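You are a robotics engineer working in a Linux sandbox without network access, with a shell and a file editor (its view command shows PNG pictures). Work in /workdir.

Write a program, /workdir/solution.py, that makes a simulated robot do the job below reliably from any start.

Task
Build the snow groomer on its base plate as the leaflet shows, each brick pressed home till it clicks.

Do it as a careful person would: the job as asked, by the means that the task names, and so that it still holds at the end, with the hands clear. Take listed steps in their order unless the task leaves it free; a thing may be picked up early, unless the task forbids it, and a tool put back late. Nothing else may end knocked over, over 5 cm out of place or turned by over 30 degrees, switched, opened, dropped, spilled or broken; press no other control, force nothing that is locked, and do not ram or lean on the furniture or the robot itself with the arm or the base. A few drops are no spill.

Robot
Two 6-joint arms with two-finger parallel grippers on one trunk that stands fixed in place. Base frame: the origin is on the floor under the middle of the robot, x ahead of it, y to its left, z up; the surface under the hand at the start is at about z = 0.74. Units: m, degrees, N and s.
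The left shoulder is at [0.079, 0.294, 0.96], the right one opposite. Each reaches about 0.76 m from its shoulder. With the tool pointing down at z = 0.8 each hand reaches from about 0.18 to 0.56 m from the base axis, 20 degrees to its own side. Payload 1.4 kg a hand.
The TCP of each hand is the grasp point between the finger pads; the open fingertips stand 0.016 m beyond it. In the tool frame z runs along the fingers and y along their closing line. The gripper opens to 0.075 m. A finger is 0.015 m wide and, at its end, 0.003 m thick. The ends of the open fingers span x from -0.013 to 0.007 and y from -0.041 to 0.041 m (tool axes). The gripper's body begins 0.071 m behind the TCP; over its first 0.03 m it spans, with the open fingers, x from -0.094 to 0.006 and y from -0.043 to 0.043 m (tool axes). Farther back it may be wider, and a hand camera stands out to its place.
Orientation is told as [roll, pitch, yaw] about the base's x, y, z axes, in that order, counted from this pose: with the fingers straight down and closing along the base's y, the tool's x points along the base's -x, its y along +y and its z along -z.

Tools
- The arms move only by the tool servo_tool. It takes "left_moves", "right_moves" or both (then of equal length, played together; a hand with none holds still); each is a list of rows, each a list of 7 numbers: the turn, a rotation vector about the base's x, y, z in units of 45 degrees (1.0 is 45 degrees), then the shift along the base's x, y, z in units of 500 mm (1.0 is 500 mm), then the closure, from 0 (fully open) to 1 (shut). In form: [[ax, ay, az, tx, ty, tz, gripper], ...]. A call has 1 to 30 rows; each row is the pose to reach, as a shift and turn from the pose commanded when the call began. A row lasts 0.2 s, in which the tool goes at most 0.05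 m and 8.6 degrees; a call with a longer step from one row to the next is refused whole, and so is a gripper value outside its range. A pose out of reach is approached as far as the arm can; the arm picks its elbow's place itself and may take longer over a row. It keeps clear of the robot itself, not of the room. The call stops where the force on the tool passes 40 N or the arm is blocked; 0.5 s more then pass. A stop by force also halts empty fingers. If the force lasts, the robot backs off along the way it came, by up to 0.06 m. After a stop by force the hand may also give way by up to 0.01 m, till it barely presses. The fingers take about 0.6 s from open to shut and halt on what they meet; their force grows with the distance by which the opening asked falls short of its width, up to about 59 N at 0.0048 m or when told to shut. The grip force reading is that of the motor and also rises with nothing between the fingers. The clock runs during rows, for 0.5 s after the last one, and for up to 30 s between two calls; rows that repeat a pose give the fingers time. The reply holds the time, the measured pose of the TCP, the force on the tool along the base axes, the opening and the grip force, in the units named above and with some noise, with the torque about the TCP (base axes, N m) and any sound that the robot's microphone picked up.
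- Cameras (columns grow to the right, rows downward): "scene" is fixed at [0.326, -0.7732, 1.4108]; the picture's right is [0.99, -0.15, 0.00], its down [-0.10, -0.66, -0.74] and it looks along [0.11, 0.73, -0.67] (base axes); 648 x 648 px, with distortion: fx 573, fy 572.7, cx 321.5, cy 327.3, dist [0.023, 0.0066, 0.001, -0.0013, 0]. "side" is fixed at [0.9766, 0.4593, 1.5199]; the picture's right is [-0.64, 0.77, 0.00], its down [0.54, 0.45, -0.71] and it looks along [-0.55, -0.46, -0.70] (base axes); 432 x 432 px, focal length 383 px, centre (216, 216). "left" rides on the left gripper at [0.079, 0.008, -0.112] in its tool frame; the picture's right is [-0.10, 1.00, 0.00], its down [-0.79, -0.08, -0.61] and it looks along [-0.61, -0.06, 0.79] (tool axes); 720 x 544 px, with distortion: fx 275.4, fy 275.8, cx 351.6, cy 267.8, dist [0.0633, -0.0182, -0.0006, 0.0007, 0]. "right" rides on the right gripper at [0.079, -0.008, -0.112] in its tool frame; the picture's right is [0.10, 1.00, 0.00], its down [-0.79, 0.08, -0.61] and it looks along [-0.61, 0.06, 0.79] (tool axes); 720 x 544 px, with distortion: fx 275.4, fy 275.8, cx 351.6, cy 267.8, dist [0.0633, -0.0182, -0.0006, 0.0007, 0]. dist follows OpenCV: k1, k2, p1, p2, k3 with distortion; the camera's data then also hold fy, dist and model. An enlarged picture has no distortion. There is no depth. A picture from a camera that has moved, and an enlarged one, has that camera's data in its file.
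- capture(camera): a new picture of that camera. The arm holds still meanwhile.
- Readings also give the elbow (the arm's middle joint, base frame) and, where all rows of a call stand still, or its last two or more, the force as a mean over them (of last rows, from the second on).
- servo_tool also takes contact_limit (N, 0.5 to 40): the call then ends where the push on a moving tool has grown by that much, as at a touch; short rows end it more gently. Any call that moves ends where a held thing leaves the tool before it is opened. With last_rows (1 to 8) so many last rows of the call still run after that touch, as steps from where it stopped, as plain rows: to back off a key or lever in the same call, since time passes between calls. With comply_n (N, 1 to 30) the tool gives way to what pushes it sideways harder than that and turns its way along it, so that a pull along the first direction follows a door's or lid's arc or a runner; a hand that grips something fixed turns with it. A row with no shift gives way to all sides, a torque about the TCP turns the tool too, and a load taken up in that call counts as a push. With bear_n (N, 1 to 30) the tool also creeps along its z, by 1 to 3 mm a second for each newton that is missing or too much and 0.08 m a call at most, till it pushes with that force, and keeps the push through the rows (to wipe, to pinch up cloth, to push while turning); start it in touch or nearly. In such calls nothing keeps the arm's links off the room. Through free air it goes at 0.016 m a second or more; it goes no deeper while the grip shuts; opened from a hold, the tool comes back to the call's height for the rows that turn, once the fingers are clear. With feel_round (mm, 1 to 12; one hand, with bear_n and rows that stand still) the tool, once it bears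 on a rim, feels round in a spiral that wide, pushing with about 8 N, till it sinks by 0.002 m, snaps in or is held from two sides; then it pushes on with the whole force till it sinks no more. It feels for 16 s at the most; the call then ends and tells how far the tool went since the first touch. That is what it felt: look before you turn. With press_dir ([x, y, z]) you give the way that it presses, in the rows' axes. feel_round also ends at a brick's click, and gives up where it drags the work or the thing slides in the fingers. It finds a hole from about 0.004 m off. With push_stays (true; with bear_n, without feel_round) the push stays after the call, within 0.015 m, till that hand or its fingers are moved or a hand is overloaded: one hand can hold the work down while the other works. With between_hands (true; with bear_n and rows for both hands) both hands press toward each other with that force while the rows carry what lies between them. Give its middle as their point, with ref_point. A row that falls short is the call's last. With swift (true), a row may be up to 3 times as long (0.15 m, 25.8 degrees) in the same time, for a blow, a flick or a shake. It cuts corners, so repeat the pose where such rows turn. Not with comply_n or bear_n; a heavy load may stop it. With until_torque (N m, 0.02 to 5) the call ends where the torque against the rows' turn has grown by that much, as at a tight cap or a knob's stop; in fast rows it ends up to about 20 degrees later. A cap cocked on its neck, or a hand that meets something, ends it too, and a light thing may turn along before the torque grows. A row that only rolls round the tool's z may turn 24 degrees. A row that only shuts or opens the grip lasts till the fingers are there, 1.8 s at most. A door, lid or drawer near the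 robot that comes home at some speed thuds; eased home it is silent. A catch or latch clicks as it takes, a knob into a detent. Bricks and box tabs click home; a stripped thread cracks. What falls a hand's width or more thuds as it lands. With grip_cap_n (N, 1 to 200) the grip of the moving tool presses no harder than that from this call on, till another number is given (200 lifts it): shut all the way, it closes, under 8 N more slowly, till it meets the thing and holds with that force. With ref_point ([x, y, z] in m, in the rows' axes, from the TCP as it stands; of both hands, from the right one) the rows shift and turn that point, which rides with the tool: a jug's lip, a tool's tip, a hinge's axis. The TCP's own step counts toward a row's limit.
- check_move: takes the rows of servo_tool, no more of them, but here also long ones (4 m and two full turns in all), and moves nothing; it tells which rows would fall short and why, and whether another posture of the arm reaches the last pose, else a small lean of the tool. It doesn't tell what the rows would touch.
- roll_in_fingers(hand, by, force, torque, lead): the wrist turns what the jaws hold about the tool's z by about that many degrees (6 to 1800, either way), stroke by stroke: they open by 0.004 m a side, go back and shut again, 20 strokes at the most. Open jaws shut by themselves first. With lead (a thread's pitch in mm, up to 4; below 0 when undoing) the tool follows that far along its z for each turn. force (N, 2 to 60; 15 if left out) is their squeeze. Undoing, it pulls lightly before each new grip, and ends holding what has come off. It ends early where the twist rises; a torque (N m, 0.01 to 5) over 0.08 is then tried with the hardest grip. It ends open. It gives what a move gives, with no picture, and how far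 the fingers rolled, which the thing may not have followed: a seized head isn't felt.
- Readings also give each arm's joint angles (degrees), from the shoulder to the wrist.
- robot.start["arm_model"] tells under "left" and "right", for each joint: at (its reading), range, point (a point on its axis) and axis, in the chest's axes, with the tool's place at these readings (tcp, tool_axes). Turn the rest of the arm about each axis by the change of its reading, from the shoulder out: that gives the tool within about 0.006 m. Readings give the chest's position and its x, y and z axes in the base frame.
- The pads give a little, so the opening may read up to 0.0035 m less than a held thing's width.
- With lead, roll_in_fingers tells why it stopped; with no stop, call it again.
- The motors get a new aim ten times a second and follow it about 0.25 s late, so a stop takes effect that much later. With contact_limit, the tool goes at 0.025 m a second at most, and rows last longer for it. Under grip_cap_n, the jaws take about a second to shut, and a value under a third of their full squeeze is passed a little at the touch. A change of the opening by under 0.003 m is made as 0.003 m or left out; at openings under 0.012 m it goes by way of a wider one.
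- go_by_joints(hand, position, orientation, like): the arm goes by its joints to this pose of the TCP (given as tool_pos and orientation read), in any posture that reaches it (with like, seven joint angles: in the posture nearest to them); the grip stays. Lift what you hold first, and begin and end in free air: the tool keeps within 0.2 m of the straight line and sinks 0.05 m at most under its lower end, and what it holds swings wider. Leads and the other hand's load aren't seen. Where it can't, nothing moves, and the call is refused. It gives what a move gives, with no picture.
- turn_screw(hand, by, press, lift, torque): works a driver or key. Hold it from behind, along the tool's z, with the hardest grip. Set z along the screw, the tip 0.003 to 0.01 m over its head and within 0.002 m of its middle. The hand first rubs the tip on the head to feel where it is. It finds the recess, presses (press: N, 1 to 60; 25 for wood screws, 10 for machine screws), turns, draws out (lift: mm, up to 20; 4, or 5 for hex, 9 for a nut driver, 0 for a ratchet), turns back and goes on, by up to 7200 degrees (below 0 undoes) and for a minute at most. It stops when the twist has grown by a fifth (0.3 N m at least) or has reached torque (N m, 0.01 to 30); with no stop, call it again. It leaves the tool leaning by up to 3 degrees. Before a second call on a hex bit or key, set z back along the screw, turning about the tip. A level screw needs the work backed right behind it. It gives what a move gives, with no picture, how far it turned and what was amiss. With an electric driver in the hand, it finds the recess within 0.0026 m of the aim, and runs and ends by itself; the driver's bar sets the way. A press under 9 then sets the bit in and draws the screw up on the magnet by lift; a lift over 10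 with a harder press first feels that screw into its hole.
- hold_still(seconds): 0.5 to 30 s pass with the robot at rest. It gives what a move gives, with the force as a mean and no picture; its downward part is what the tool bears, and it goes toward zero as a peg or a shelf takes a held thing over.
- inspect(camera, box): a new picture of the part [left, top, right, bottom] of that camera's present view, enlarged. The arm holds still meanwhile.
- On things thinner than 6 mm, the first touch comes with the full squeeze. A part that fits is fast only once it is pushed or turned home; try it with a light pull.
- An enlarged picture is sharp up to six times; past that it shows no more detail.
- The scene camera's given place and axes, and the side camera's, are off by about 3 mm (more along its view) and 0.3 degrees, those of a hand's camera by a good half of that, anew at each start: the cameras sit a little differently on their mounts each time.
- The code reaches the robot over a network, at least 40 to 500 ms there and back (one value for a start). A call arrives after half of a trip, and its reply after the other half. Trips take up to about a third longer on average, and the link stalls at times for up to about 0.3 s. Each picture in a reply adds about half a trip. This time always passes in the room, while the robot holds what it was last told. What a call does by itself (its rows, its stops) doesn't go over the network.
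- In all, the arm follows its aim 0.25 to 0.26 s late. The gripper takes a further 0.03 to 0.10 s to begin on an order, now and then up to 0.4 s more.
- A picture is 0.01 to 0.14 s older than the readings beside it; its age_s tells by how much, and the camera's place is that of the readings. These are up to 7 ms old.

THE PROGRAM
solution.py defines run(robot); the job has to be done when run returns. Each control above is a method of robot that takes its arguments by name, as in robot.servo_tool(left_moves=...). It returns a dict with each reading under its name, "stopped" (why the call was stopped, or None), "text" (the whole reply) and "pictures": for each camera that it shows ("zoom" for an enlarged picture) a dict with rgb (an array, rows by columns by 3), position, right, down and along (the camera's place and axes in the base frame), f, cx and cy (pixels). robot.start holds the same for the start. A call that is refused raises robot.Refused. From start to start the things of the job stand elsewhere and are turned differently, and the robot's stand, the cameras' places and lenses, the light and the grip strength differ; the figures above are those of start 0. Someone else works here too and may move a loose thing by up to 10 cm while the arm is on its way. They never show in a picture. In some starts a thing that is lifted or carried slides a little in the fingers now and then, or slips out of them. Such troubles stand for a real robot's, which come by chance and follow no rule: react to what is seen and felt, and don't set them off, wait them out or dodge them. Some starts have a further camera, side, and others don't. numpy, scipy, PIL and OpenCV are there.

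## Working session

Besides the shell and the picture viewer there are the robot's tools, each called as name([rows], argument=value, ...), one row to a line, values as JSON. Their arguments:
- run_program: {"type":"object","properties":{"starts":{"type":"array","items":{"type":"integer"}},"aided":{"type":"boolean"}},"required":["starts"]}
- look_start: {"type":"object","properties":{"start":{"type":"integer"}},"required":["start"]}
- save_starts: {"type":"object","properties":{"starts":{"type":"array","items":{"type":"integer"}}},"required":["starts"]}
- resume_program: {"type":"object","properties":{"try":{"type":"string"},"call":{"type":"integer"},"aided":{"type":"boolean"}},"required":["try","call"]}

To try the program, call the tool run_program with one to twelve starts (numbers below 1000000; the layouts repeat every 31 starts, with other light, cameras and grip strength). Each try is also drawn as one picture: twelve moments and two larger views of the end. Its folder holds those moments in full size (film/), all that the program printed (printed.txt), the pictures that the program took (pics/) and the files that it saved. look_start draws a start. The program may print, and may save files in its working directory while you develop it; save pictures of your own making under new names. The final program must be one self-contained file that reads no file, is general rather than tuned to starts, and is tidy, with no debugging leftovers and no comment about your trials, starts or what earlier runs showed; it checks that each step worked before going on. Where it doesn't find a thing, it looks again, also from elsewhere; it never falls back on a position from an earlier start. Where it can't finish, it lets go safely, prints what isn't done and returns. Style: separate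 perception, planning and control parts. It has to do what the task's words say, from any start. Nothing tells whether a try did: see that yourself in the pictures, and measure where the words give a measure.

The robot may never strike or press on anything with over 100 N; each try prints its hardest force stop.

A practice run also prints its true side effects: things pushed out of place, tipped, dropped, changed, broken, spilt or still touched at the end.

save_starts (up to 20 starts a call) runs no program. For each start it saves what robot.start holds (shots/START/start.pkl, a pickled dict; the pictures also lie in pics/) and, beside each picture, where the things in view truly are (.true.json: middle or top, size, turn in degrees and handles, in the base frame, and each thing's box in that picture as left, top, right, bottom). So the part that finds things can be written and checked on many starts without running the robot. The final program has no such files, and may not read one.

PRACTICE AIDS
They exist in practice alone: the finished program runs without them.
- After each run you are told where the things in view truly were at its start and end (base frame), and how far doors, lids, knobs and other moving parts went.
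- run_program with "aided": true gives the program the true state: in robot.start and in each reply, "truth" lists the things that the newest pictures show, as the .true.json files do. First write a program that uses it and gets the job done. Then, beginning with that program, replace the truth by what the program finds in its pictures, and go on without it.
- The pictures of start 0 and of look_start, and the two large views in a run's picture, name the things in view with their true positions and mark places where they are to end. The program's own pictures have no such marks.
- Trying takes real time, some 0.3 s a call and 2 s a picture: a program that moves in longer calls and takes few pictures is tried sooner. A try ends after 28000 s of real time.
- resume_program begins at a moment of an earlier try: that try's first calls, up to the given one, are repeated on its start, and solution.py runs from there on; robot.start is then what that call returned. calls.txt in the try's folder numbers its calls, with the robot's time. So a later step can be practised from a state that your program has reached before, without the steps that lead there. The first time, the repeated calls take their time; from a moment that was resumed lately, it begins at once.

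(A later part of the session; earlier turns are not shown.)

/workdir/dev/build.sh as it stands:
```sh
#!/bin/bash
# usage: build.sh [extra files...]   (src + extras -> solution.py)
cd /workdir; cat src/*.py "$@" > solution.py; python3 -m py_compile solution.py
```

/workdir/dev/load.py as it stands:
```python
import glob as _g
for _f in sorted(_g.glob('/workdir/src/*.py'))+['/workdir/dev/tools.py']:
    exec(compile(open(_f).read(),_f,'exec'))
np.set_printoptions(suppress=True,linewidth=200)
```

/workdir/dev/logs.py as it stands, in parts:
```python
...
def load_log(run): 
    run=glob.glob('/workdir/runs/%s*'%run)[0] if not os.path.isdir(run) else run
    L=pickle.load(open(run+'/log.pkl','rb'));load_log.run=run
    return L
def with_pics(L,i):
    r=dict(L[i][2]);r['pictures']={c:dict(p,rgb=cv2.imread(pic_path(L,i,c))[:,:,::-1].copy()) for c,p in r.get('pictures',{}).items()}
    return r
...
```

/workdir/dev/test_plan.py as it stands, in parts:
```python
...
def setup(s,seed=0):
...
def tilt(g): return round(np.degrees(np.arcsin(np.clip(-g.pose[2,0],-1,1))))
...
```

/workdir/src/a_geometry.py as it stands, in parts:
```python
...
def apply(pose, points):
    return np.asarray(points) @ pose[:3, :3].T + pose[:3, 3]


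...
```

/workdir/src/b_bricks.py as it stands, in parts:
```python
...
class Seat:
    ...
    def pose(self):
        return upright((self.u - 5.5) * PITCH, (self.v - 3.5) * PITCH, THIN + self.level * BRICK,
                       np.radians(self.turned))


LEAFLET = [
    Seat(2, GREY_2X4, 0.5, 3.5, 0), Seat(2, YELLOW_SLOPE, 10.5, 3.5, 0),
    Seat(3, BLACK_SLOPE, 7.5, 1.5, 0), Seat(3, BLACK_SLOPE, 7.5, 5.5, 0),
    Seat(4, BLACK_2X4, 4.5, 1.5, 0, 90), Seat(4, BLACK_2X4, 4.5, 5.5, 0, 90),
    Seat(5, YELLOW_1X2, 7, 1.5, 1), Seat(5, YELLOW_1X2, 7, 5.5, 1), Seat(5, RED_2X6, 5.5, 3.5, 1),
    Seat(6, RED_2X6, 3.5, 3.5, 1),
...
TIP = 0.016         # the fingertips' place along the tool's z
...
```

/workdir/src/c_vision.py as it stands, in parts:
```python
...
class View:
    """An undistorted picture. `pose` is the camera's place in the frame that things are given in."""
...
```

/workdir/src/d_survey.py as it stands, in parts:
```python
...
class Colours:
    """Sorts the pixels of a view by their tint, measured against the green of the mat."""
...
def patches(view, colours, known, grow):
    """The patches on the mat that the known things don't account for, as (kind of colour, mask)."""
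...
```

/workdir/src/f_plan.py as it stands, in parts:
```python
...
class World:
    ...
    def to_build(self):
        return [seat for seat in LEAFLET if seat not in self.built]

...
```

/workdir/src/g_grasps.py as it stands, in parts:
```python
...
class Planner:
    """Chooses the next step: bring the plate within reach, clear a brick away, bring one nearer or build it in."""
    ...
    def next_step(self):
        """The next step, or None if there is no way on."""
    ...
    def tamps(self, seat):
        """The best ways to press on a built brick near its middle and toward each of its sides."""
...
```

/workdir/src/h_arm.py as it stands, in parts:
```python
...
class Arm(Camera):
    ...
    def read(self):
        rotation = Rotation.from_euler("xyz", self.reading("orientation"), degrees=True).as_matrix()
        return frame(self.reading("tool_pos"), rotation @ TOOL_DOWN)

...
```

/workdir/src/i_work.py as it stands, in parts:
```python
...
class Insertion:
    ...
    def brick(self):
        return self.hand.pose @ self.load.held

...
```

```bash
cd /workdir; export OMP_NUM_THREADS=1
cat > /tmp/t1.py <<'E'
__name__='x'
exec(open('/workdir/dev/test_plan.py').read())
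for s in (1,5,9):
    arms,w=setup(s);P=Planner(arms,w)
    for i in range(70):
        if not w.to_build():break
        st=P.next_step()
        if st is None: print('stuck');break
        if st.brick is None: w.plate=st.goal
        elif st.seat:
            w.loose.remove(st.brick);w.built.append(st.seat)
            t=time.time();T=P.tamps(st.seat)
            print(s,st.seat.shape,[(h.arm.name[0],tilt(h.grasp),((apply(h.grasp.pose,[0,0,TIP])-st.seat.pose[:3,3])[:2]*1e3).round().astype(int).tolist()) for h in T],'%.1f'%(time.time()-t))
        else: st.brick.pose=st.goal
    print('end', [len(P.tamps(x)) for x in LEAFLET])
E
python3 /tmp/t1.py; cat dev/logs.py dev/pics.py dev/tools.py
```

```text
1 grey 2x4 brick [('r', 20, [3, 0]), ('r', 30, [-13, 0]), ('r', -10, [0, 21]), ('r', 20, [3, -16])] 0.1
1 yellow 2x4 slope [('r', -10, [-5, 0]), ('l', 10, [-11, 0]), ('r', 0, [-8, 16]), ('l', 0, [-8, -16])] 0.0
1 black 2x2 slope [('l', 0, [-8, 0]), ('l', 10, [-11, 0])] 0.0
1 black 2x2 slope [('r', 0, [-8, 0]), ('r', 10, [-11, 0])] 0.0
1 black 2x4 brick [('l', 10, [5, 0]), ('l', 20, [0, 13]), ('r', 20, [0, -13]), ('l', 20, [-29, 0]), ('l', 10, [21, 0])] 0.1
1 black 2x4 brick [('r', 10, [0, 5]), ('r', 0, [0, 8]), ('r', 10, [0, -11]), ('r', 10, [-27, 0]), ('r', 0, [24, 0])] 0.1
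1 yellow 1x2 brick [('l', 10, [-3, 0])] 0.0
1 yellow 1x2 brick [('r', 0, [0, 0]), ('r', 10, [-3, 0])] 0.0
1 red 2x6 brick [('r', 10, [5, 0]), ('r', 10, [-11, 0]), ('r', 0, [0, 40]), ('r', 10, [0, -43])] 0.2
1 red 2x6 brick [('r', 10, [5, 0]), ('r', 20, [-13, 0]), ('r', 10, [0, 37]), ('r', 20, [0, -45])] 0.2
1 white 2x4 brick [('r', 10, [5, 0]), ('r', 10, [-11, 0]), ('r', 0, [0, 24]), ('r', 10, [0, -27])] 0.1
1 red 2x4 plate [('r', 10, [5, 0]), ('r', 10, [-11, 0]), ('r', 0, [0, 24]), ('r', 20, [0, -29])] 0.1
1 red 2x4 slope [('r', 20, [3, 0]), ('r', 10, [5, 0]), ('l', 20, [3, -16]), ('r', 10, [5, 16])] 0.0
1 grey round brick [('r', 20, [-5, 0]), ('r', 20, [0, -5]), ('l', 20, [0, 5])] 0.0
1 orange round brick [('r', 10, [5, 0]), ('r', 20, [-13, 0]), ('l', 30, [0, 13]), ('r', 20, [0, -13])] 0.1
end [4, 3, 0, 0, 0, 0, 0, 0, 0, 1, 0, 1, 0, 3, 4]
5 grey 2x4 brick [('r', -10, [-5, 0]), ('r', -10, [11, 0]), ('r', -10, [-11, 0]), ('r', 0, [0, 24]), ('r', 10, [0, -27])] 0.1
5 yellow 2x4 slope [('r', 10, [-5, 0]), ('l', 30, [-13, 0]), ('r', 10, [-5, 16]), ('r', 10, [-5, -16])] 0.0
5 black 2x2 slope [('r', 10, [-5, 0]), ('r', 0, [-8, 0])] 0.0
5 black 2x2 slope [('r', 10, [-5, 0]), ('r', -10, [-11, 0])] 0.0
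5 black 2x4 brick [('r', -10, [-5, 0]), ('r', 10, [0, 5]), ('r', 10, [0, -11]), ('r', 10, [-27, 0]), ('r', -10, [27, 0])] 0.1
5 black 2x4 brick [('r', -10, [-5, 0]), ('r', 0, [0, 8]), ('r', 10, [0, -11]), ('r', -10, [-27, 0]), ('r', 10, [27, 0])] 0.1
5 yellow 1x2 brick [('r', 0, [0, 0]), ('r', -10, [3, 0]), ('r', 10, [3, 0])] 0.0
5 yellow 1x2 brick [('r', 0, [0, 0]), ('r', 10, [3, 0]), ('r', -10, [-3, 0])] 0.0
5 red 2x6 brick [('r', -10, [-5, 0]), ('r', 10, [11, 0]), ('r', -10, [-11, 0]), ('r', 0, [0, 40]), ('r', 20, [0, -45])] 0.2
5 red 2x6 brick [('r', -10, [-5, 0]), ('r', -10, [11, 0]), ('r', -10, [-11, 0]), ('r', 0, [0, 40]), ('r', 10, [0, -43])] 0.2
5 white 2x4 brick [('r', -10, [-5, 0]), ('r', 10, [11, 0]), ('r', 0, [-8, 0]), ('r', 0, [0, 24]), ('r', 10, [0, -27])] 0.1
5 red 2x4 plate [('r', -10, [-5, 0]), ('r', 10, [11, 0]), ('r', 0, [-8, 0]), ('r', 0, [0, 24]), ('r', 10, [0, -27])] 0.1
5 red 2x4 slope [('r', 10, [5, 0]), ('r', -10, [11, 0]), ('r', 10, [5, -16]), ('r', -10, [5, 16])] 0.0
5 grey round brick [('r', 0, [0, 0]), ('r', -10, [3, 0]), ('r', 10, [0, -3])] 0.0
5 orange round brick [('r', -10, [-5, 0]), ('r', -10, [11, 0]), ('r', 0, [-8, 0]), ('r', 10, [0, 5]), ('r', 10, [0, -11])] 0.1
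end [5, 4, 0, 0, 0, 0, 0, 0, 0, 0, 0, 1, 0, 3, 5]
9 grey 2x4 brick [('r', -10, [-5, 0]), ('r', -10, [11, 0]), ('r', -10, [-11, 0]), ('r', 0, [0, 24]), ('r', 10, [0, -27])] 0.1
9 yellow 2x4 slope [('r', -10, [-5, 0]), ('r', -10, [-11, 0]), ('r', -10, [-5, 16]), ('r', -10, [-5, -16])] 0.0
9 black 2x2 slope [('r', -10, [-5, 0]), ('r', 10, [-11, 0])] 0.0
9 black 2x2 slope [('r', -10, [-5, 0]), ('r', -10, [-11, 0])] 0.0
9 black 2x4 brick [('r', -10, [-5, 0]), ('r', 10, [0, 5]), ('r', 10, [0, -11]), ('r', -10, [-27, 0]), ('r', -10, [27, 0])] 0.1
9 black 2x4 brick [('r', -10, [-5, 0]), ('r', 0, [0, 8]), ('r', 10, [0, -11]), ('r', -10, [-27, 0]), ('r', -10, [27, 0])] 0.1
9 yellow 1x2 brick [('r', 0, [0, 0]), ('r', -10, [3, 0]), ('r', 10, [-3, 0])] 0.0
9 yellow 1x2 brick [('r', 0, [0, 0]), ('r', -10, [3, 0]), ('r', -10, [-3, 0])] 0.0
9 red 2x6 brick [('r', -10, [-5, 0]), ('r', -10, [11, 0]), ('r', -10, [-11, 0]), ('r', 0, [0, 40]), ('r', 10, [0, -43])] 0.2
9 red 2x6 brick [('r', -10, [-5, 0]), ('r', -10, [11, 0]), ('r', -10, [-11, 0]), ('r', 0, [0, 40]), ('r', 10, [0, -43])] 0.2
9 white 2x4 brick [('r', -10, [-5, 0]), ('r', -10, [11, 0]), ('r', -10, [-11, 0]), ('r', 0, [0, 24]), ('r', 10, [0, -27])] 0.1
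9 red 2x4 plate [('r', -10, [-5, 0]), ('r', -10, [11, 0]), ('r', -10, [-11, 0]), ('r', 0, [0, 24]), ('r', 10, [0, -27])] 0.1
9 red 2x4 slope [('r', -10, [5, 0]), ('r', -10, [11, 0]), ('r', 10, [5, -16]), ('r', -10, [5, 16])] 0.0
9 grey round brick [('r', 0, [0, 0]), ('r', -10, [3, 0]), ('r', 10, [-3, 0]), ('r', 10, [0, -3])] 0.0
9 orange round brick [('r', -10, [-5, 0]), ('r', -10, [11, 0]), ('r', 10, [-11, 0]), ('r', 10, [0, 5]), ('r', 10, [0, -11])] 0.0
end [5, 4, 0, 0, 0, 0, 0, 0, 0, 0, 0, 1, 0, 4, 5]
# offline helpers (exec after load.py)
import os,json,glob
def load_log(run): 
    run=glob.glob('/workdir/runs/%s*'%run)[0] if not os.path.isdir(run) else run
    L=pickle.load(open(run+'/log.pkl','rb'));load_log.run=run
    return L
def with_pics(L,i):
    r=dict(L[i][2]);r['pictures']={c:dict(p,rgb=cv2.imread(pic_path(L,i,c))[:,:,::-1].copy()) for c,p in r.get('pictures',{}).items()}
    return r
def pic_path(L,i,c='zoom'):
    if i==0: return '%s/pics/000_%s.png'%(load_log.run,c)
    files=sorted((f for f in glob.glob(load_log.run+'/pics/*.png') if '/000_' not in f),key=lambda f:int(os.path.basename(f).split('_')[0]))
    return files[sum(bool(x[2].get('pictures')) for x in L[1:i])]
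def read_pose(r,n): return frame(r[n+'_tool_pos'],Rotation.from_euler('xyz',r[n+'_orientation'],degrees=True).as_matrix()@TOOL_DOWN)
class Replay:
    class Refused(Exception): pass
    class End(BaseException): pass
    def __init__(s,run,stop=None):
        s.L=load_log(run);s.i=0;s.start=with_pics(s.L,0);s.stop=stop or len(s.L)-1
    def __getattr__(s,name):
        def f(**k):
            if s.i>=s.stop: raise s.End()
            s.i+=1
            assert s.L[s.i][0]==name,(s.i,s.L[s.i][0],name)
            return with_pics(s.L,s.i)
        return f
import sys
exec(open('/workdir/dev/load.py').read()); import pickle; exec(open('/workdir/dev/logs.py').read())
L=load_log(sys.argv[1]); ims=[]
for i in map(int,sys.argv[2:]):
    while not (L[i][0] in('capture','inspect') and L[i][2].get('pictures')): i+=1
    c=list(L[i][2]['pictures'])[0]
    im=cv2.imread(pic_path(L,i,c)); im=cv2.resize(im,(440,332)); cv2.putText(im,str(i),(5,25),0,0.8,(0,255,255),2); ims.append(im)
while len(ims)%3: ims.append(0*ims[0])
cv2.imwrite('/tmp/m.png',np.vstack([np.hstack(ims[i:i+3]) for i in range(0,len(ims),3)]))
# dev-only helpers, appended to experiments
import pickle
NAMES={'light blue base plate':BASE_PLATE,'yellow two-by-four sloped brick':YELLOW_SLOPE,'grey two-by-four brick':GREY_2X4,'black two-by-two sloped brick':BLACK_SLOPE,'black two-by-four brick':BLACK_2X4,'red two-by-six brick':RED_2X6,'yellow one-by-two brick':YELLOW_1X2,'white two-by-four brick':WHITE_2X4,'red two-by-four sloped brick':RED_SLOPE,'red two-by-four building plate':RED_PLATE,'orange round brick':ORANGE_ROUND,'grey round brick':GREY_ROUND}
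def true_pose(t):
    s=NAMES[t['name']]
    yaw=np.radians(t['yaw'])+(0 if s.form=='slope' or s is BASE_PLATE else np.pi/2)
    return s,upright(*t['centre'][:2],t['foot_top_z'][0],yaw)
def overlay(view,items,others=(),k=2,crop=None):
    im=cv2.resize(view.rgb[:,:,::-1],None,fx=k,fy=k,interpolation=cv2.INTER_CUBIC)
    im=(255*(im/255.)**.7).astype(np.uint8);allp=[]
    for i,(parts,pose) in enumerate(items):
        oth=list(others)+[(s,p2@p) for j,(pp,p2) in enumerate(items) if j!=i for s,p in pp]
        e=Edges(view,parts,pose,oth)
        u=(view.project(apply(pose,e.points))+.5)*k-.5;allp.append(u)
        for x in u: cv2.circle(im,tuple(np.round(x*8).astype(int)),6,[(0,255,0),(255,0,255),(0,255,255)][i%3],-1,cv2.LINE_AA,3)
    if crop is not None and len(allp[-1]):
        c=allp[-1].mean(0).astype(int);im=cv2.getRectSubPix(im,crop,(float(c[0]),float(c[1])))
    return im
def fmt(T): return np.r_[T[:3,3]*1e3,np.degrees(rotvec(T))].round(2).tolist()
LOG=[]
_init=Link.__init__
def _start(self,robot):
    _init(self,robot);LOG.append(('start',{},dict(robot.start)))
Link.__init__=_start
_call=Link.call
def _logged(self,name,**a):
    r=_call(self,name,**a)
    extra=[x for x in r['text'].split('\n') if not x.startswith(('left_','right_','chest','time_s','right joints','left joints','taken','stops so far','stopped in')) and 'has an f, cx' not in x]
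    if extra or r['stopped']: print('   [%d]'%len(LOG),(r['stopped'] or '').split('hand): ')[-1].split('; the comm')[0],*extra)
    LOG.append((name,a,{k:v for k,v in r.items()}))
    return r
Link.call=_logged
def save_log(): pickle.dump(LOG,open('log.pkl','wb'))
def tool_pose(p,yaw,pitch=0,roll=0): return frame(p,Rotation.from_euler('xyz',[roll,pitch,yaw],degrees=True).as_matrix()@TOOL_DOWN)
def truths(link):
    t=link.readings['truth'];t=t['things'] if isinstance(t,dict) else t
    return [true_pose(x) for x in t]
```

```bash
cd /workdir; export OMP_NUM_THREADS=1; cat > /tmp/t2.py <<'E'
exec(open('/workdir/dev/load.py').read()); exec(open('/workdir/dev/logs.py').read())
import sys;sys.path.insert(0,'/workdir/dev');import layouts
ims=[]
for run in ('025_start105','025_start107'):
    L=load_log(run)
    idx=[i for i,x in enumerate(L) if x[0]=='capture']
    print(run,[(i,L[i][1]['camera'][0]) for i in idx][:40])
    for i in [idx[6],idx[13],idx[14]]:
        r=with_pics(L,i);p=list(r['pictures'].values())[0];v=View(p);c=Colours(v,.74)
        im=v.rgb[:,:,::-1].copy();im[~c.within_mat]//=3
        for kind,pa in patches(v,c,[],0.009):
            cs,_=cv2.findContours(pa.astype(np.uint8),0,1);cv2.drawContours(im,cs,-1,(255,0,255),1)
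        ims.append(cv2.resize(im,(600,453)))
cv2.imwrite('/tmp/m.png',np.vstack([np.hstack(ims[i:i+3]) for i in (0,3)]))
E
python3 /tmp/t2.py
```

```text
025_start105 [(3, 'r'), (6, 'r'), (9, 'r'), (12, 'r'), (15, 'r'), (18, 'r'), (21, 'r'), (28, 'l'), (32, 'l'), (35, 'l'), (38, 'l'), (41, 'l'), (44, 'l'), (47, 'l'), (54, 'l'), (58, 'r'), (61, 's'), (62, 's'), (64, 'l'), (67, 'l'), (69, 'l'), (72, 'r'), (76, 'r'), (78, 'r'), (81, 'l'), (84, 'l'), (86, 'l'), (90, 'r'), (92, 'r'), (94, 'r'), (97, 'l'), (101, 'l'), (103, 'l'), (106, 'r'), (108, 'r'), (111, 'r'), (400, 'r'), (404, 'l'), (407, 's'), (408, 's')]
025_start107 [(3, 'r'), (6, 'r'), (9, 'r'), (12, 'r'), (15, 'r'), (18, 'r'), (21, 'r'), (26, 'l'), (29, 'l'), (32, 'l'), (35, 'l'), (38, 'l'), (41, 'l'), (44, 'l'), (51, 'l'), (55, 'r'), (58, 's'), (59, 's'), (63, 'l'), (106, 'r'), (111, 'l'), (113, 's'), (114, 's'), (119, 'r'), (121, 'r'), (123, 'r'), (126, 'l'), (129, 'l'), (131, 'l'), (134, 'r'), (136, 'r'), (138, 'r'), (142, 'l'), (144, 'l'), (146, 'l'), (149, 'r'), (151, 'r'), (153, 'r'), (156, 'l'), (159, 'l')]
```

View /tmp/m.png

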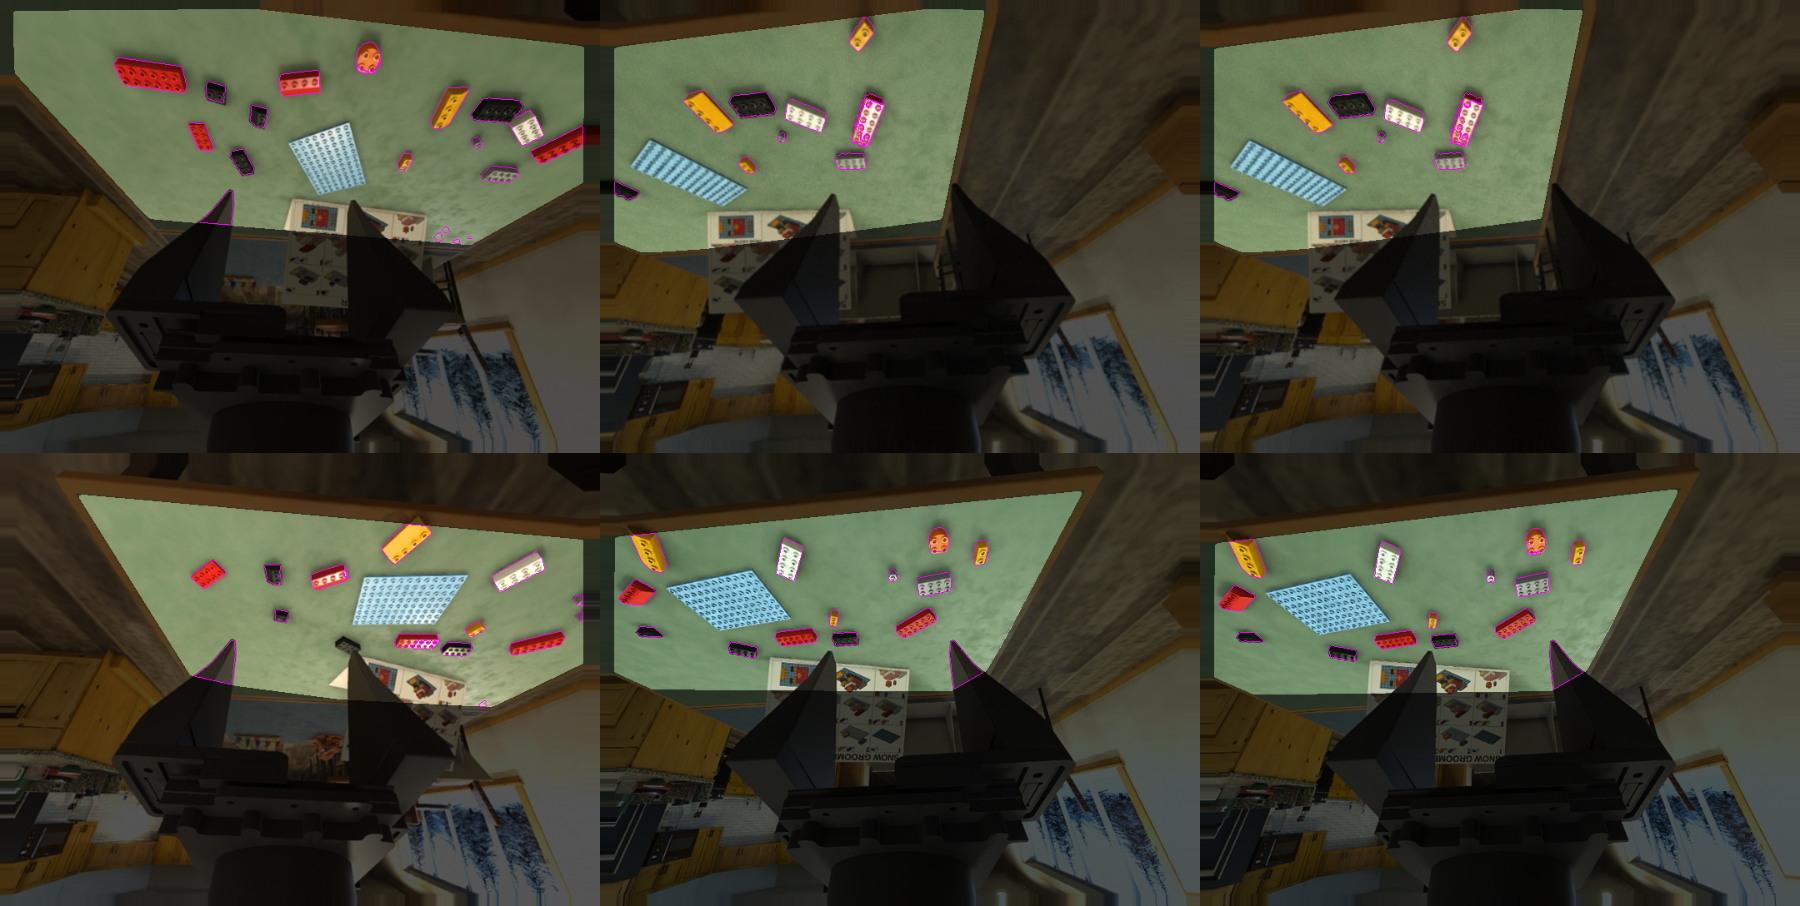

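```bash
cd /workdir; mkdir -p bak/027; cp src/*.py bak/027/; dev/build.sh dev/trace.py; df -h /workdir | tail -1; du -sh runs
```

```text
/dev/vda        252G  4.8G   77G   6% /
3.0G	runs
```

run_program(starts=[124,125,126,127,128,129,130,131])

```text
start 124: the program ran to its end; ended at 3252 s after 1862 calls; force stops 33, the hardest at 48 N; side effects: none; picture: runs/027_start124/film.png
truly, at the start (base frame, m): light blue base plate middle [0.548, -0.017, 0.745], turned -160.0 degrees; yellow two-by-four sloped brick middle [0.418, -0.206, 0.752], turned -99.0 degrees; grey two-by-four brick middle [0.662, 0.224, 0.752], turned -75.0 degrees; black two-by-two sloped brick middle [0.595, -0.186, 0.752], turned 104.0 degrees; black two-by-two sloped brick middle [0.329, -0.179, 0.752], turned -136.0 degrees; black two-by-four brick middle [0.372, -0.014, 0.752], turned 128.0 degrees; black two-by-four brick middle [0.42, 0.339, 0.752], turned -141.0 degrees; red two-by-six brick middle [0.565, 0.374, 0.752], turned 102.0 degrees; yellow one-by-two brick middle [0.467, 0.149, 0.752], turned 80.0 degrees; yellow one-by-two brick middle [0.336, 0.224, 0.752], turned 127.0 degrees; red two-by-six brick middle [0.392, -0.409, 0.752], turned -18.0 degrees; white two-by-four brick middle [0.395, 0.426, 0.752], turned -97.0 degrees; red two-by-four sloped brick middle [0.383, -0.266, 0.752], turned 92.0 degrees; red two-by-four building plate middle [0.3, -0.263, 0.745], turned 109.0 degrees; orange round brick middle [0.399, 0.185, 0.752], turned 67.0 degrees; grey round brick middle [0.479, 0.46, 0.752], turned -79.0 degrees
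truly, at the end (base frame, m): light blue base plate middle [0.41, 0.027, 0.745], turned -131.0 degrees; yellow two-by-four sloped brick middle [0.462, 0.087, 0.758], turned 49.0 degrees; grey two-by-four brick middle [0.358, -0.034, 0.758], turned 139.0 degrees; black two-by-two sloped brick middle [0.406, 0.072, 0.758], turned 49.0 degrees; black two-by-two sloped brick middle [0.455, 0.03, 0.758], turned 49.0 degrees; black two-by-four brick middle [0.375, 0.035, 0.758], turned -131.0 degrees; black two-by-four brick middle [0.424, -0.006, 0.758], turned 49.0 degrees; red two-by-six brick middle [0.389, 0.002, 0.777], turned 139.0 degrees; yellow one-by-two brick middle [0.401, 0.066, 0.777], turned 139.0 degrees; yellow one-by-two brick middle [0.45, 0.024, 0.777], turned -41.0 degrees; red two-by-six brick middle [0.41, 0.027, 0.777], turned 139.0 degrees; white two-by-four brick middle [0.318, 0.087, 0.752], turned 134.0 degrees; red two-by-four sloped brick middle [0.376, -0.023, 0.769], turned -36.0 degrees; red two-by-four building plate middle [0.393, 0.027, 0.794], turned 141.0 degrees; orange round brick middle [0.399, 0.185, 0.752], turned 67.0 degrees; grey round brick middle [0.479, 0.46, 0.752], turned -79.0 degrees
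the red 2x4 slope touches something on its way in
the red 2x4 slope isn't where it was
the red 2x4 slope touches something on its way in
the base plate isn't where it was
the red 2x4 slope touches something on its way in
the base plate isn't where it was
the red 2x4 slope touches something on its way in
the red 2x4 slope touches something on its way in
the base plate isn't where it was
the red 2x4 slope touches something on its way in
the red 2x4 slope touches something on its way in
the red 2x4 slope touches something on its way in
the red 2x4 slope touches something on its way in
the red 2x4 slope touches something on its way in
the base plate isn't where it was
the red 2x4 slope touches something on its way in
the red 2x4 slope touches something on its way in
not done: the red 2x4 slope of step 8
not done: the grey round brick of step 9
not done: the orange round brick of step 9
not done: 2 of the bricks on the plate didn't click

start 125: the program ran to its end; ended at 1362 s after 759 calls; force stops 3, the hardest at 45 N; side effects: none; picture: runs/027_start125/film.png
truly, at the start (base frame, m): light blue base plate middle [0.447, -0.015, 0.745], turned 5.0 degrees; yellow two-by-four sloped brick middle [0.556, -0.213, 0.752], turned -1.0 degrees; grey two-by-four brick middle [0.538, 0.189, 0.752], turned -146.0 degrees; black two-by-two sloped brick middle [0.408, -0.467, 0.752], turned 164.0 degrees; black two-by-two sloped brick middle [0.386, -0.274, 0.752], turned -128.0 degrees; black two-by-four brick middle [0.623, -0.385, 0.752], turned -131.0 degrees; black two-by-four brick middle [0.433, 0.214, 0.752], turned -95.0 degrees; red two-by-six brick middle [0.493, 0.464, 0.752], turned -130.0 degrees; yellow one-by-two brick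 middle [0.533, -0.123, 0.752], turned -160.0 degrees; yellow one-by-two brick middle [0.729, 0.257, 0.752], turned -78.0 degrees; red two-by-six brick middle [0.409, -0.197, 0.752], turned -153.0 degrees; white two-by-four brick middle [0.615, 0.097, 0.752], turned 60.0 degrees; red two-by-four sloped brick middle [0.655, -0.147, 0.752], turned -23.0 degrees; red two-by-four building plate middle [0.623, -0.509, 0.745], turned 99.0 degrees; orange round brick middle [0.514, 0.095, 0.752], turned 9.0 degrees; grey round brick middle [0.374, 0.092, 0.752], turned 125.0 degrees
truly, at the end (base frame, m): light blue base plate middle [0.472, -0.113, 0.745], turned 87.0 degrees; yellow two-by-four sloped brick middle [0.476, -0.033, 0.758], turned 87.0 degrees; grey two-by-four brick middle [0.468, -0.193, 0.758], turned -3.0 degrees; black two-by-two sloped brick middle [0.442, -0.08, 0.758], turned 87.0 degrees; black two-by-two sloped brick middle [0.506, -0.083, 0.758], turned 87.0 degrees; black two-by-four brick middle [0.439, -0.128, 0.758], turned 87.0 degrees; black two-by-four brick middle [0.503, -0.131, 0.758], turned 87.0 degrees; red two-by-six brick middle [0.415, -0.314, 0.756], turned -87.0 degrees; yellow one-by-two brick middle [0.505, -0.091, 0.777], turned 177.0 degrees; yellow one-by-two brick middle [0.442, -0.088, 0.777], turned -3.0 degrees; red two-by-six brick middle [0.472, -0.113, 0.777], turned 177.0 degrees; white two-by-four brick middle [0.615, 0.097, 0.752], turned 60.0 degrees; red two-by-four sloped brick middle [0.655, -0.147, 0.752], turned -23.0 degrees; red two-by-four building plate middle [0.623, -0.509, 0.745], turned 99.0 degrees; orange round brick middle [0.514, 0.095, 0.752], turned 9.0 degrees; grey round brick middle [0.374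, 0.092, 0.752], turned 125.0 degrees
the base plate isn't where it was
the right hand shut at 28 mm instead of 25 mm
the red 2x6 brick isn't where it was
no way on is seen
no way on is seen
not done: the red 2x6 brick of step 6
not done: the white 2x4 brick of step 7
not done: the red 2x4 plate of step 8
not done: the red 2x4 slope of step 8
not done: the grey round brick of step 9
not done: the orange round brick of step 9

start 126: the program ran to its end; ended at 1782 s after 1214 calls; force stops 1, the hardest at 44 N; side effects: none; picture: runs/027_start126/film.png
truly, at the start (base frame, m): light blue base plate middle [0.58, -0.097, 0.745], turned 24.0 degrees; yellow two-by-four sloped brick middle [0.596, -0.489, 0.752], turned -54.0 degrees; grey two-by-four brick middle [0.424, 0.208, 0.752], turned -121.0 degrees; black two-by-two sloped brick middle [0.438, -0.622, 0.752], turned -178.0 degrees; black two-by-two sloped brick middle [0.505, -0.39, 0.752], turned -26.0 degrees; black two-by-four brick middle [0.573, -0.244, 0.752], turned -109.0 degrees; black two-by-four brick middle [0.533, 0.146, 0.752], turned -102.0 degrees; red two-by-six brick middle [0.448, 0.096, 0.752], turned 77.0 degrees; yellow one-by-two brick middle [0.405, -0.099, 0.752], turned -174.0 degrees; yellow one-by-two brick middle [0.356, 0.172, 0.752], turned 92.0 degrees; red two-by-six brick middle [0.363, -0.58, 0.752], turned 84.0 degrees; white two-by-four brick middle [0.429, -0.169, 0.752], turned -103.0 degrees; red two-by-four sloped brick middle [0.413, -0.335, 0.752], turned 165.0 degrees; red two-by-four building plate middle [0.487, -0.493, 0.745], turned -72.0 degrees; orange round brick middle [0.599, 0.045, 0.752], turned -76.0 degrees; grey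 round brick middle [0.359, 0.046, 0.752], turned 15.0 degrees
truly, at the end (base frame, m): light blue base plate middle [0.38, -0.18, 0.745], turned 108.0 degrees; yellow two-by-four sloped brick middle [0.404, -0.257, 0.758], turned -72.0 degrees; grey two-by-four brick middle [0.355, -0.104, 0.758], turned -162.0 degrees; black two-by-two sloped brick middle [0.42, -0.201, 0.758], turned -72.0 degrees; black two-by-two sloped brick middle [0.359, -0.221, 0.758], turned -72.0 degrees; black two-by-four brick middle [0.344, -0.175, 0.758], turned -72.0 degrees; black two-by-four brick middle [0.405, -0.155, 0.758], turned -72.0 degrees; red two-by-six brick middle [0.37, -0.15, 0.777], turned 18.0 degrees; yellow one-by-two brick middle [0.357, -0.213, 0.777], turned -162.0 degrees; yellow one-by-two brick middle [0.417, -0.193, 0.777], turned 18.0 degrees; red two-by-six brick middle [0.38, -0.18, 0.777], turned -162.0 degrees; white two-by-four brick middle [0.38, -0.18, 0.797], turned -162.0 degrees; red two-by-four sloped brick middle [0.37, -0.15, 0.797], turned 108.0 degrees; red two-by-four building plate middle [0.38, -0.18, 0.809], turned 18.0 degrees; orange round brick middle [0.38, -0.18, 0.822], turned -162.0 degrees; grey round brick middle [0.349, -0.165, 0.816], turned -51.0 degrees
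the black 2x2 slope doesn't go onto its studs
the red 2x6 brick isn't where it was

start 127: the program ran to its end; ended at 1368 s after 844 calls; force stops 2, the hardest at 47 N; side effects: none; picture: runs/027_start127/film.png
truly, at the start (base frame, m): light blue base plate middle [0.432, -0.115, 0.745], turned 111.0 degrees; yellow two-by-four sloped brick middle [0.612, -0.445, 0.752], turned -164.0 degrees; grey two-by-four brick middle [0.34, 0.2, 0.752], turned -97.0 degrees; black two-by-two sloped brick middle [0.42, -0.413, 0.752], turned 24.0 degrees; black two-by-two sloped brick middle [0.378, -0.336, 0.752], turned 153.0 degrees; black two-by-four brick middle [0.581, -0.1, 0.752], turned -30.0 degrees; black two-by-four brick middle [0.57, 0.118, 0.752], turned 30.0 degrees; red two-by-six brick middle [0.623, 0.234, 0.752], turned -84.0 degrees; yellow one-by-two brick middle [0.39, 0.064, 0.752], turned -9.0 degrees; yellow one-by-two brick middle [0.353, 0.129, 0.752], turned 162.0 degrees; red two-by-six brick middle [0.63, -0.328, 0.752], turned -32.0 degrees; white two-by-four brick middle [0.328, 0.306, 0.752], turned -121.0 degrees; red two-by-four sloped brick middle [0.386, -0.495, 0.752], turned 133.0 degrees; red two-by-four building plate middle [0.497, -0.573, 0.745], turned -70.0 degrees; orange round brick middle [0.397, 0.265, 0.752], turned 77.0 degrees; grey round brick middle [0.292, -0.086, 0.752], turned 132.0 degrees
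truly, at the end (base frame, m): light blue base plate middle [0.458, -0.091, 0.745], turned 111.0 degrees; yellow two-by-four sloped brick middle [0.487, -0.166, 0.758], turned -69.0 degrees; grey two-by-four brick middle [0.43, -0.017, 0.758], turned -159.0 degrees; black two-by-two sloped brick middle [0.5, -0.109, 0.758], turned -69.0 degrees; black two-by-two sloped brick middle [0.44, -0.133, 0.758], turned -69.0 degrees; black two-by-four brick middle [0.483, -0.065, 0.758], turned -69.0 degrees; black two-by-four brick middle [0.423, -0.088, 0.758], turned -69.0 degrees; red two-by-six brick middle [0.447, -0.061, 0.777], turned 21.0 degrees; yellow one-by-two brick middle [0.497, -0.102, 0.777], turned 21.0 degrees; yellow one-by-two brick middle [0.437, -0.125, 0.777], turned 21.0 degrees; red two-by-six brick middle [0.459, -0.091, 0.777], turned -159.0 degrees; white two-by-four brick middle [0.459, -0.091, 0.797], turned -159.0 degrees; red two-by-four sloped brick middle [0.447, -0.061, 0.797], turned 111.0 degrees; red two-by-four building plate middle [0.459, -0.091, 0.809], turned 21.0 degrees; orange round brick middle [0.459, -0.091, 0.822], turned 111.0 degrees; grey round brick middle [0.428, -0.078, 0.816], turned 70.0 degrees

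start 128: the program ran to its end; ended at 2090 s after 1242 calls; force stops 38, the hardest at 48 N; side effects: none; picture: runs/027_start128/film.png
truly, at the start (base frame, m): light blue base plate middle [0.527, -0.096, 0.745], turned 92.0 degrees; yellow two-by-four sloped brick middle [0.495, -0.268, 0.752], turned 83.0 degrees; grey two-by-four brick middle [0.526, 0.09, 0.752], turned -121.0 degrees; black two-by-two sloped brick middle [0.647, -0.402, 0.752], turned -50.0 degrees; black two-by-two sloped brick middle [0.581, -0.453, 0.752], turned 104.0 degrees; black two-by-four brick middle [0.498, -0.402, 0.752], turned 167.0 degrees; black two-by-four brick middle [0.402, -0.02, 0.752], turned -169.0 degrees; red two-by-six brick middle [0.601, 0.359, 0.752], turned -36.0 degrees; yellow one-by-two brick middle [0.677, -0.024, 0.752], turned 180.0 degrees; yellow one-by-two brick middle [0.454, 0.092, 0.752], turned -64.0 degrees; red two-by-six brick middle [0.639, -0.303, 0.752], turned -143.0 degrees; white two-by-four brick middle [0.424, 0.32, 0.752], turned 142.0 degrees; red two-by-four sloped brick middle [0.481, -0.554, 0.752], turned -117.0 degrees; red two-by-four building plate middle [0.373, -0.142, 0.745], turned 90.0 degrees; orange round brick middle [0.374, 0.046, 0.752], turned 122.0 degrees; grey round brick middle [0.517, 0.193, 0.752], turned -179.0 degrees
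truly, at the end (base frame, m): light blue base plate middle [0.451, -0.206, 0.745], turned 81.0 degrees; yellow two-by-four sloped brick middle [0.463, -0.127, 0.758], turned 81.0 degrees; grey two-by-four brick middle [0.438, -0.285, 0.758], turned 171.0 degrees; black two-by-two sloped brick middle [0.424, -0.17, 0.758], turned 81.0 degrees; black two-by-two sloped brick middle [0.487, -0.18, 0.758], turned 81.0 degrees; black two-by-four brick middle [0.48, -0.227, 0.758], turned -99.0 degrees; black two-by-four brick middle [0.416, -0.217, 0.758], turned -99.0 degrees; red two-by-six brick middle [0.446, -0.238, 0.777], turned -9.0 degrees; yellow one-by-two brick middle [0.423, -0.177, 0.777], turned -9.0 degrees; yellow one-by-two brick middle [0.486, -0.188, 0.777], turned -9.0 degrees; red two-by-six brick middle [0.451, -0.206, 0.777], turned -9.0 degrees; white two-by-four brick middle [0.451, -0.206, 0.797], turned -9.0 degrees; red two-by-four sloped brick middle [0.326, -0.231, 0.746], turned -109.0 degrees; red two-by-four building plate middle [0.451, -0.206, 0.809], turned -9.0 degrees; orange round brick middle [0.45, -0.207, 0.822], turned -9.0 degrees; grey round brick middle [0.444, -0.247, 0.801], turned -109.0 degrees
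not done: 2 of the bricks on the plate didn't click

start 129: the program ran to its end; ended at 1896 s after 1292 calls; force stops 0; side effects: none; picture: runs/027_start129/film.png
truly, at the start (base frame, m): light blue base plate middle [0.489, -0.115, 0.745], turned 94.0 degrees; yellow two-by-four sloped brick middle [0.431, -0.476, 0.752], turned -101.0 degrees; grey two-by-four brick middle [0.339, 0.3, 0.752], turned -15.0 degrees; black two-by-two sloped brick middle [0.709, -0.389, 0.752], turned 18.0 degrees; black two-by-two sloped brick middle [0.474, -0.348, 0.752], turned -5.0 degrees; black two-by-four brick middle [0.66, -0.313, 0.752], turned 117.0 degrees; black two-by-four brick middle [0.436, 0.045, 0.752], turned -96.0 degrees; red two-by-six brick middle [0.421, 0.213, 0.752], turned -127.0 degrees; yellow one-by-two brick middle [0.381, 0.01, 0.752], turned 18.0 degrees; yellow one-by-two brick middle [0.602, 0.057, 0.752], turned 160.0 degrees; red two-by-six brick middle [0.329, -0.411, 0.752], turned 79.0 degrees; white two-by-four brick middle [0.544, 0.325, 0.752], turned 114.0 degrees; red two-by-four sloped brick middle [0.605, -0.508, 0.752], turned 147.0 degrees; red two-by-four building plate middle [0.392, -0.302, 0.745], turned 24.0 degrees; orange round brick middle [0.357, -0.237, 0.752], turned -121.0 degrees; grey round brick middle [0.486, 0.057, 0.752], turned 63.0 degrees
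truly, at the end (base frame, m): light blue base plate middle [0.406, -0.145, 0.745], turned 108.0 degrees; yellow two-by-four sloped brick middle [0.382, -0.068, 0.758], turned 108.0 degrees; grey two-by-four brick middle [0.43, -0.221, 0.758], turned 18.0 degrees; black two-by-two sloped brick middle [0.366, -0.124, 0.758], turned 108.0 degrees; black two-by-two sloped brick middle [0.427, -0.104, 0.758], turned 108.0 degrees; black two-by-four brick middle [0.38, -0.17, 0.758], turned -72.0 degrees; black two-by-four brick middle [0.441, -0.15, 0.758], turned 108.0 degrees; red two-by-six brick middle [0.416, -0.175, 0.777], turned -162.0 degrees; yellow one-by-two brick middle [0.429, -0.112, 0.777], turned 18.0 degrees; yellow one-by-two brick middle [0.368, -0.131, 0.777], turned -162.0 degrees; red two-by-six brick middle [0.406, -0.145, 0.777], turned 18.0 degrees; white two-by-four brick middle [0.406, -0.145, 0.797], turned 18.0 degrees; red two-by-four sloped brick middle [0.416, -0.175, 0.797], turned -72.0 degrees; red two-by-four building plate middle [0.406, -0.145, 0.809], turned 18.0 degrees; orange round brick middle [0.406, -0.144, 0.822], turned 18.0 degrees; grey round brick middle [0.436, -0.16, 0.816], turned -180.0 degrees
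the yellow 1x2 brick doesn't go onto its studs
the yellow 1x2 brick isn't where it was
the right hand doesn't reach far enough

start 130: the program ran to its end; ended at 2135 s after 1198 calls; force stops 17, the hardest at 46 N; side effects: groomer is still touched; picture: runs/027_start130/film.png
truly, at the start (base frame, m): light blue base plate middle [0.499, -0.118, 0.745], turned -6.0 degrees; yellow two-by-four sloped brick middle [0.371, -0.261, 0.752], turned -12.0 degrees; grey two-by-four brick middle [0.442, 0.37, 0.752], turned -10.0 degrees; black two-by-two sloped brick middle [0.651, -0.586, 0.752], turned -141.0 degrees; black two-by-two sloped brick middle [0.405, -0.416, 0.752], turned 30.0 degrees; black two-by-four brick middle [0.45, -0.276, 0.752], turned 90.0 degrees; black two-by-four brick middle [0.561, 0.082, 0.752], turned 58.0 degrees; red two-by-six brick middle [0.54, 0.255, 0.752], turned 75.0 degrees; yellow one-by-two brick middle [0.626, 0.016, 0.752], turned -161.0 degrees; yellow one-by-two brick middle [0.574, 0.149, 0.752], turned 167.0 degrees; red two-by-six brick middle [0.496, -0.436, 0.752], turned -87.0 degrees; white two-by-four brick middle [0.411, 0.203, 0.752], turned 43.0 degrees; red two-by-four sloped brick middle [0.734, -0.385, 0.752], turned 147.0 degrees; red two-by-four building plate middle [0.577, -0.271, 0.745], turned 56.0 degrees; orange round brick middle [0.376, 0.054, 0.752], turned -144.0 degrees; grey round brick middle [0.365, -0.07, 0.752], turned 56.0 degrees
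truly, at the end (base frame, m): light blue base plate middle [0.37, -0.154, 0.745], turned -28.0 degrees; yellow two-by-four sloped brick middle [0.299, -0.117, 0.758], turned 152.0 degrees; grey two-by-four brick middle [0.441, -0.191, 0.758], turned -118.0 degrees; black two-by-two sloped brick middle [0.327, -0.168, 0.758], turned 152.0 degrees; black two-by-two sloped brick middle [0.357, -0.111, 0.758], turned 152.0 degrees; black two-by-four brick middle [0.399, -0.133, 0.758], turned 152.0 degrees; black two-by-four brick middle [0.37, -0.19, 0.758], turned -28.0 degrees; red two-by-six brick middle [0.399, -0.169, 0.777], turned 62.0 degrees; yellow one-by-two brick middle [0.334, -0.172, 0.777], turned -117.0 degrees; yellow one-by-two brick middle [0.364, -0.115, 0.777], turned -118.0 degrees; red two-by-six brick middle [0.37, -0.154, 0.777], turned 62.0 degrees; white two-by-four brick middle [0.37, -0.154, 0.797], turned -118.0 degrees; red two-by-four sloped brick middle [0.399, -0.169, 0.797], turned -27.0 degrees; red two-by-four building plate middle [0.37, -0.154, 0.809], turned 62.0 degrees; orange round brick middle [0.37, -0.154, 0.822], turned 152.0 degrees; grey round brick middle [0.284, -0.408, 0.996], turned 23.0 degrees
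something is in the way of the yellow 1x2 brick
not done: 1 of the bricks on the plate didn't click

start 131: the program ran to its end; ended at 2226 s after 1252 calls; force stops 1, the hardest at 43 N; side effects: none; picture: runs/027_start131/film.png
truly, at the start (base frame, m): light blue base plate middle [0.62, -0.016, 0.745], turned 21.0 degrees; yellow two-by-four sloped brick middle [0.651, -0.49, 0.752], turned 132.0 degrees; grey two-by-four brick middle [0.57, 0.192, 0.752], turned -87.0 degrees; black two-by-two sloped brick middle [0.443, -0.422, 0.752], turned 159.0 degrees; black two-by-two sloped brick middle [0.533, -0.376, 0.752], turned 19.0 degrees; black two-by-four brick middle [0.636, -0.289, 0.752], turned 19.0 degrees; black two-by-four brick middle [0.441, 0.185, 0.752], turned 61.0 degrees; red two-by-six brick middle [0.544, 0.305, 0.752], turned 132.0 degrees; yellow one-by-two brick middle [0.473, -0.109, 0.752], turned -94.0 degrees; yellow one-by-two brick middle [0.428, 0.28, 0.752], turned -166.0 degrees; red two-by-six brick middle [0.527, -0.484, 0.752], turned 65.0 degrees; white two-by-four brick middle [0.416, 0.046, 0.752], turned -8.0 degrees; red two-by-four sloped brick middle [0.452, -0.274, 0.752], turned -118.0 degrees; red two-by-four building plate middle [0.592, -0.176, 0.745], turned 110.0 degrees; orange round brick middle [0.501, 0.388, 0.752], turned -84.0 degrees; grey round brick middle [0.62, 0.14, 0.752], turned -165.0 degrees
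truly, at the end (base frame, m): light blue base plate middle [0.426, -0.147, 0.745], turned 107.0 degrees; yellow two-by-four sloped brick middle [0.45, -0.224, 0.758], turned -73.0 degrees; grey two-by-four brick middle [0.403, -0.071, 0.758], turned 17.0 degrees; black two-by-two sloped brick middle [0.405, -0.187, 0.758], turned -73.0 degrees; black two-by-two sloped brick middle [0.466, -0.169, 0.758], turned -73.0 degrees; black two-by-four brick middle [0.452, -0.123, 0.758], turned 107.0 degrees; black two-by-four brick middle [0.391, -0.141, 0.758], turned -73.0 degrees; red two-by-six brick middle [0.417, -0.117, 0.777], turned -163.0 degrees; yellow one-by-two brick middle [0.403, -0.18, 0.777], turned -163.0 degrees; yellow one-by-two brick middle [0.464, -0.161, 0.777], turned -163.0 degrees; red two-by-six brick middle [0.426, -0.147, 0.777], turned -163.0 degrees; white two-by-four brick middle [0.426, -0.147, 0.797], turned 17.0 degrees; red two-by-four sloped brick middle [0.417, -0.117, 0.797], turned 107.0 degrees; red two-by-four building plate middle [0.426, -0.147, 0.809], turned 17.0 degrees; orange round brick middle [0.427, -0.147, 0.822], turned -73.0 degrees; grey round brick middle [0.397, -0.131, 0.816], turned 146.0 degrees
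something is in the way of the red 2x4 plate
the black 2x2 slope doesn't go onto its studs
the black 2x2 slope isn't where it was
```

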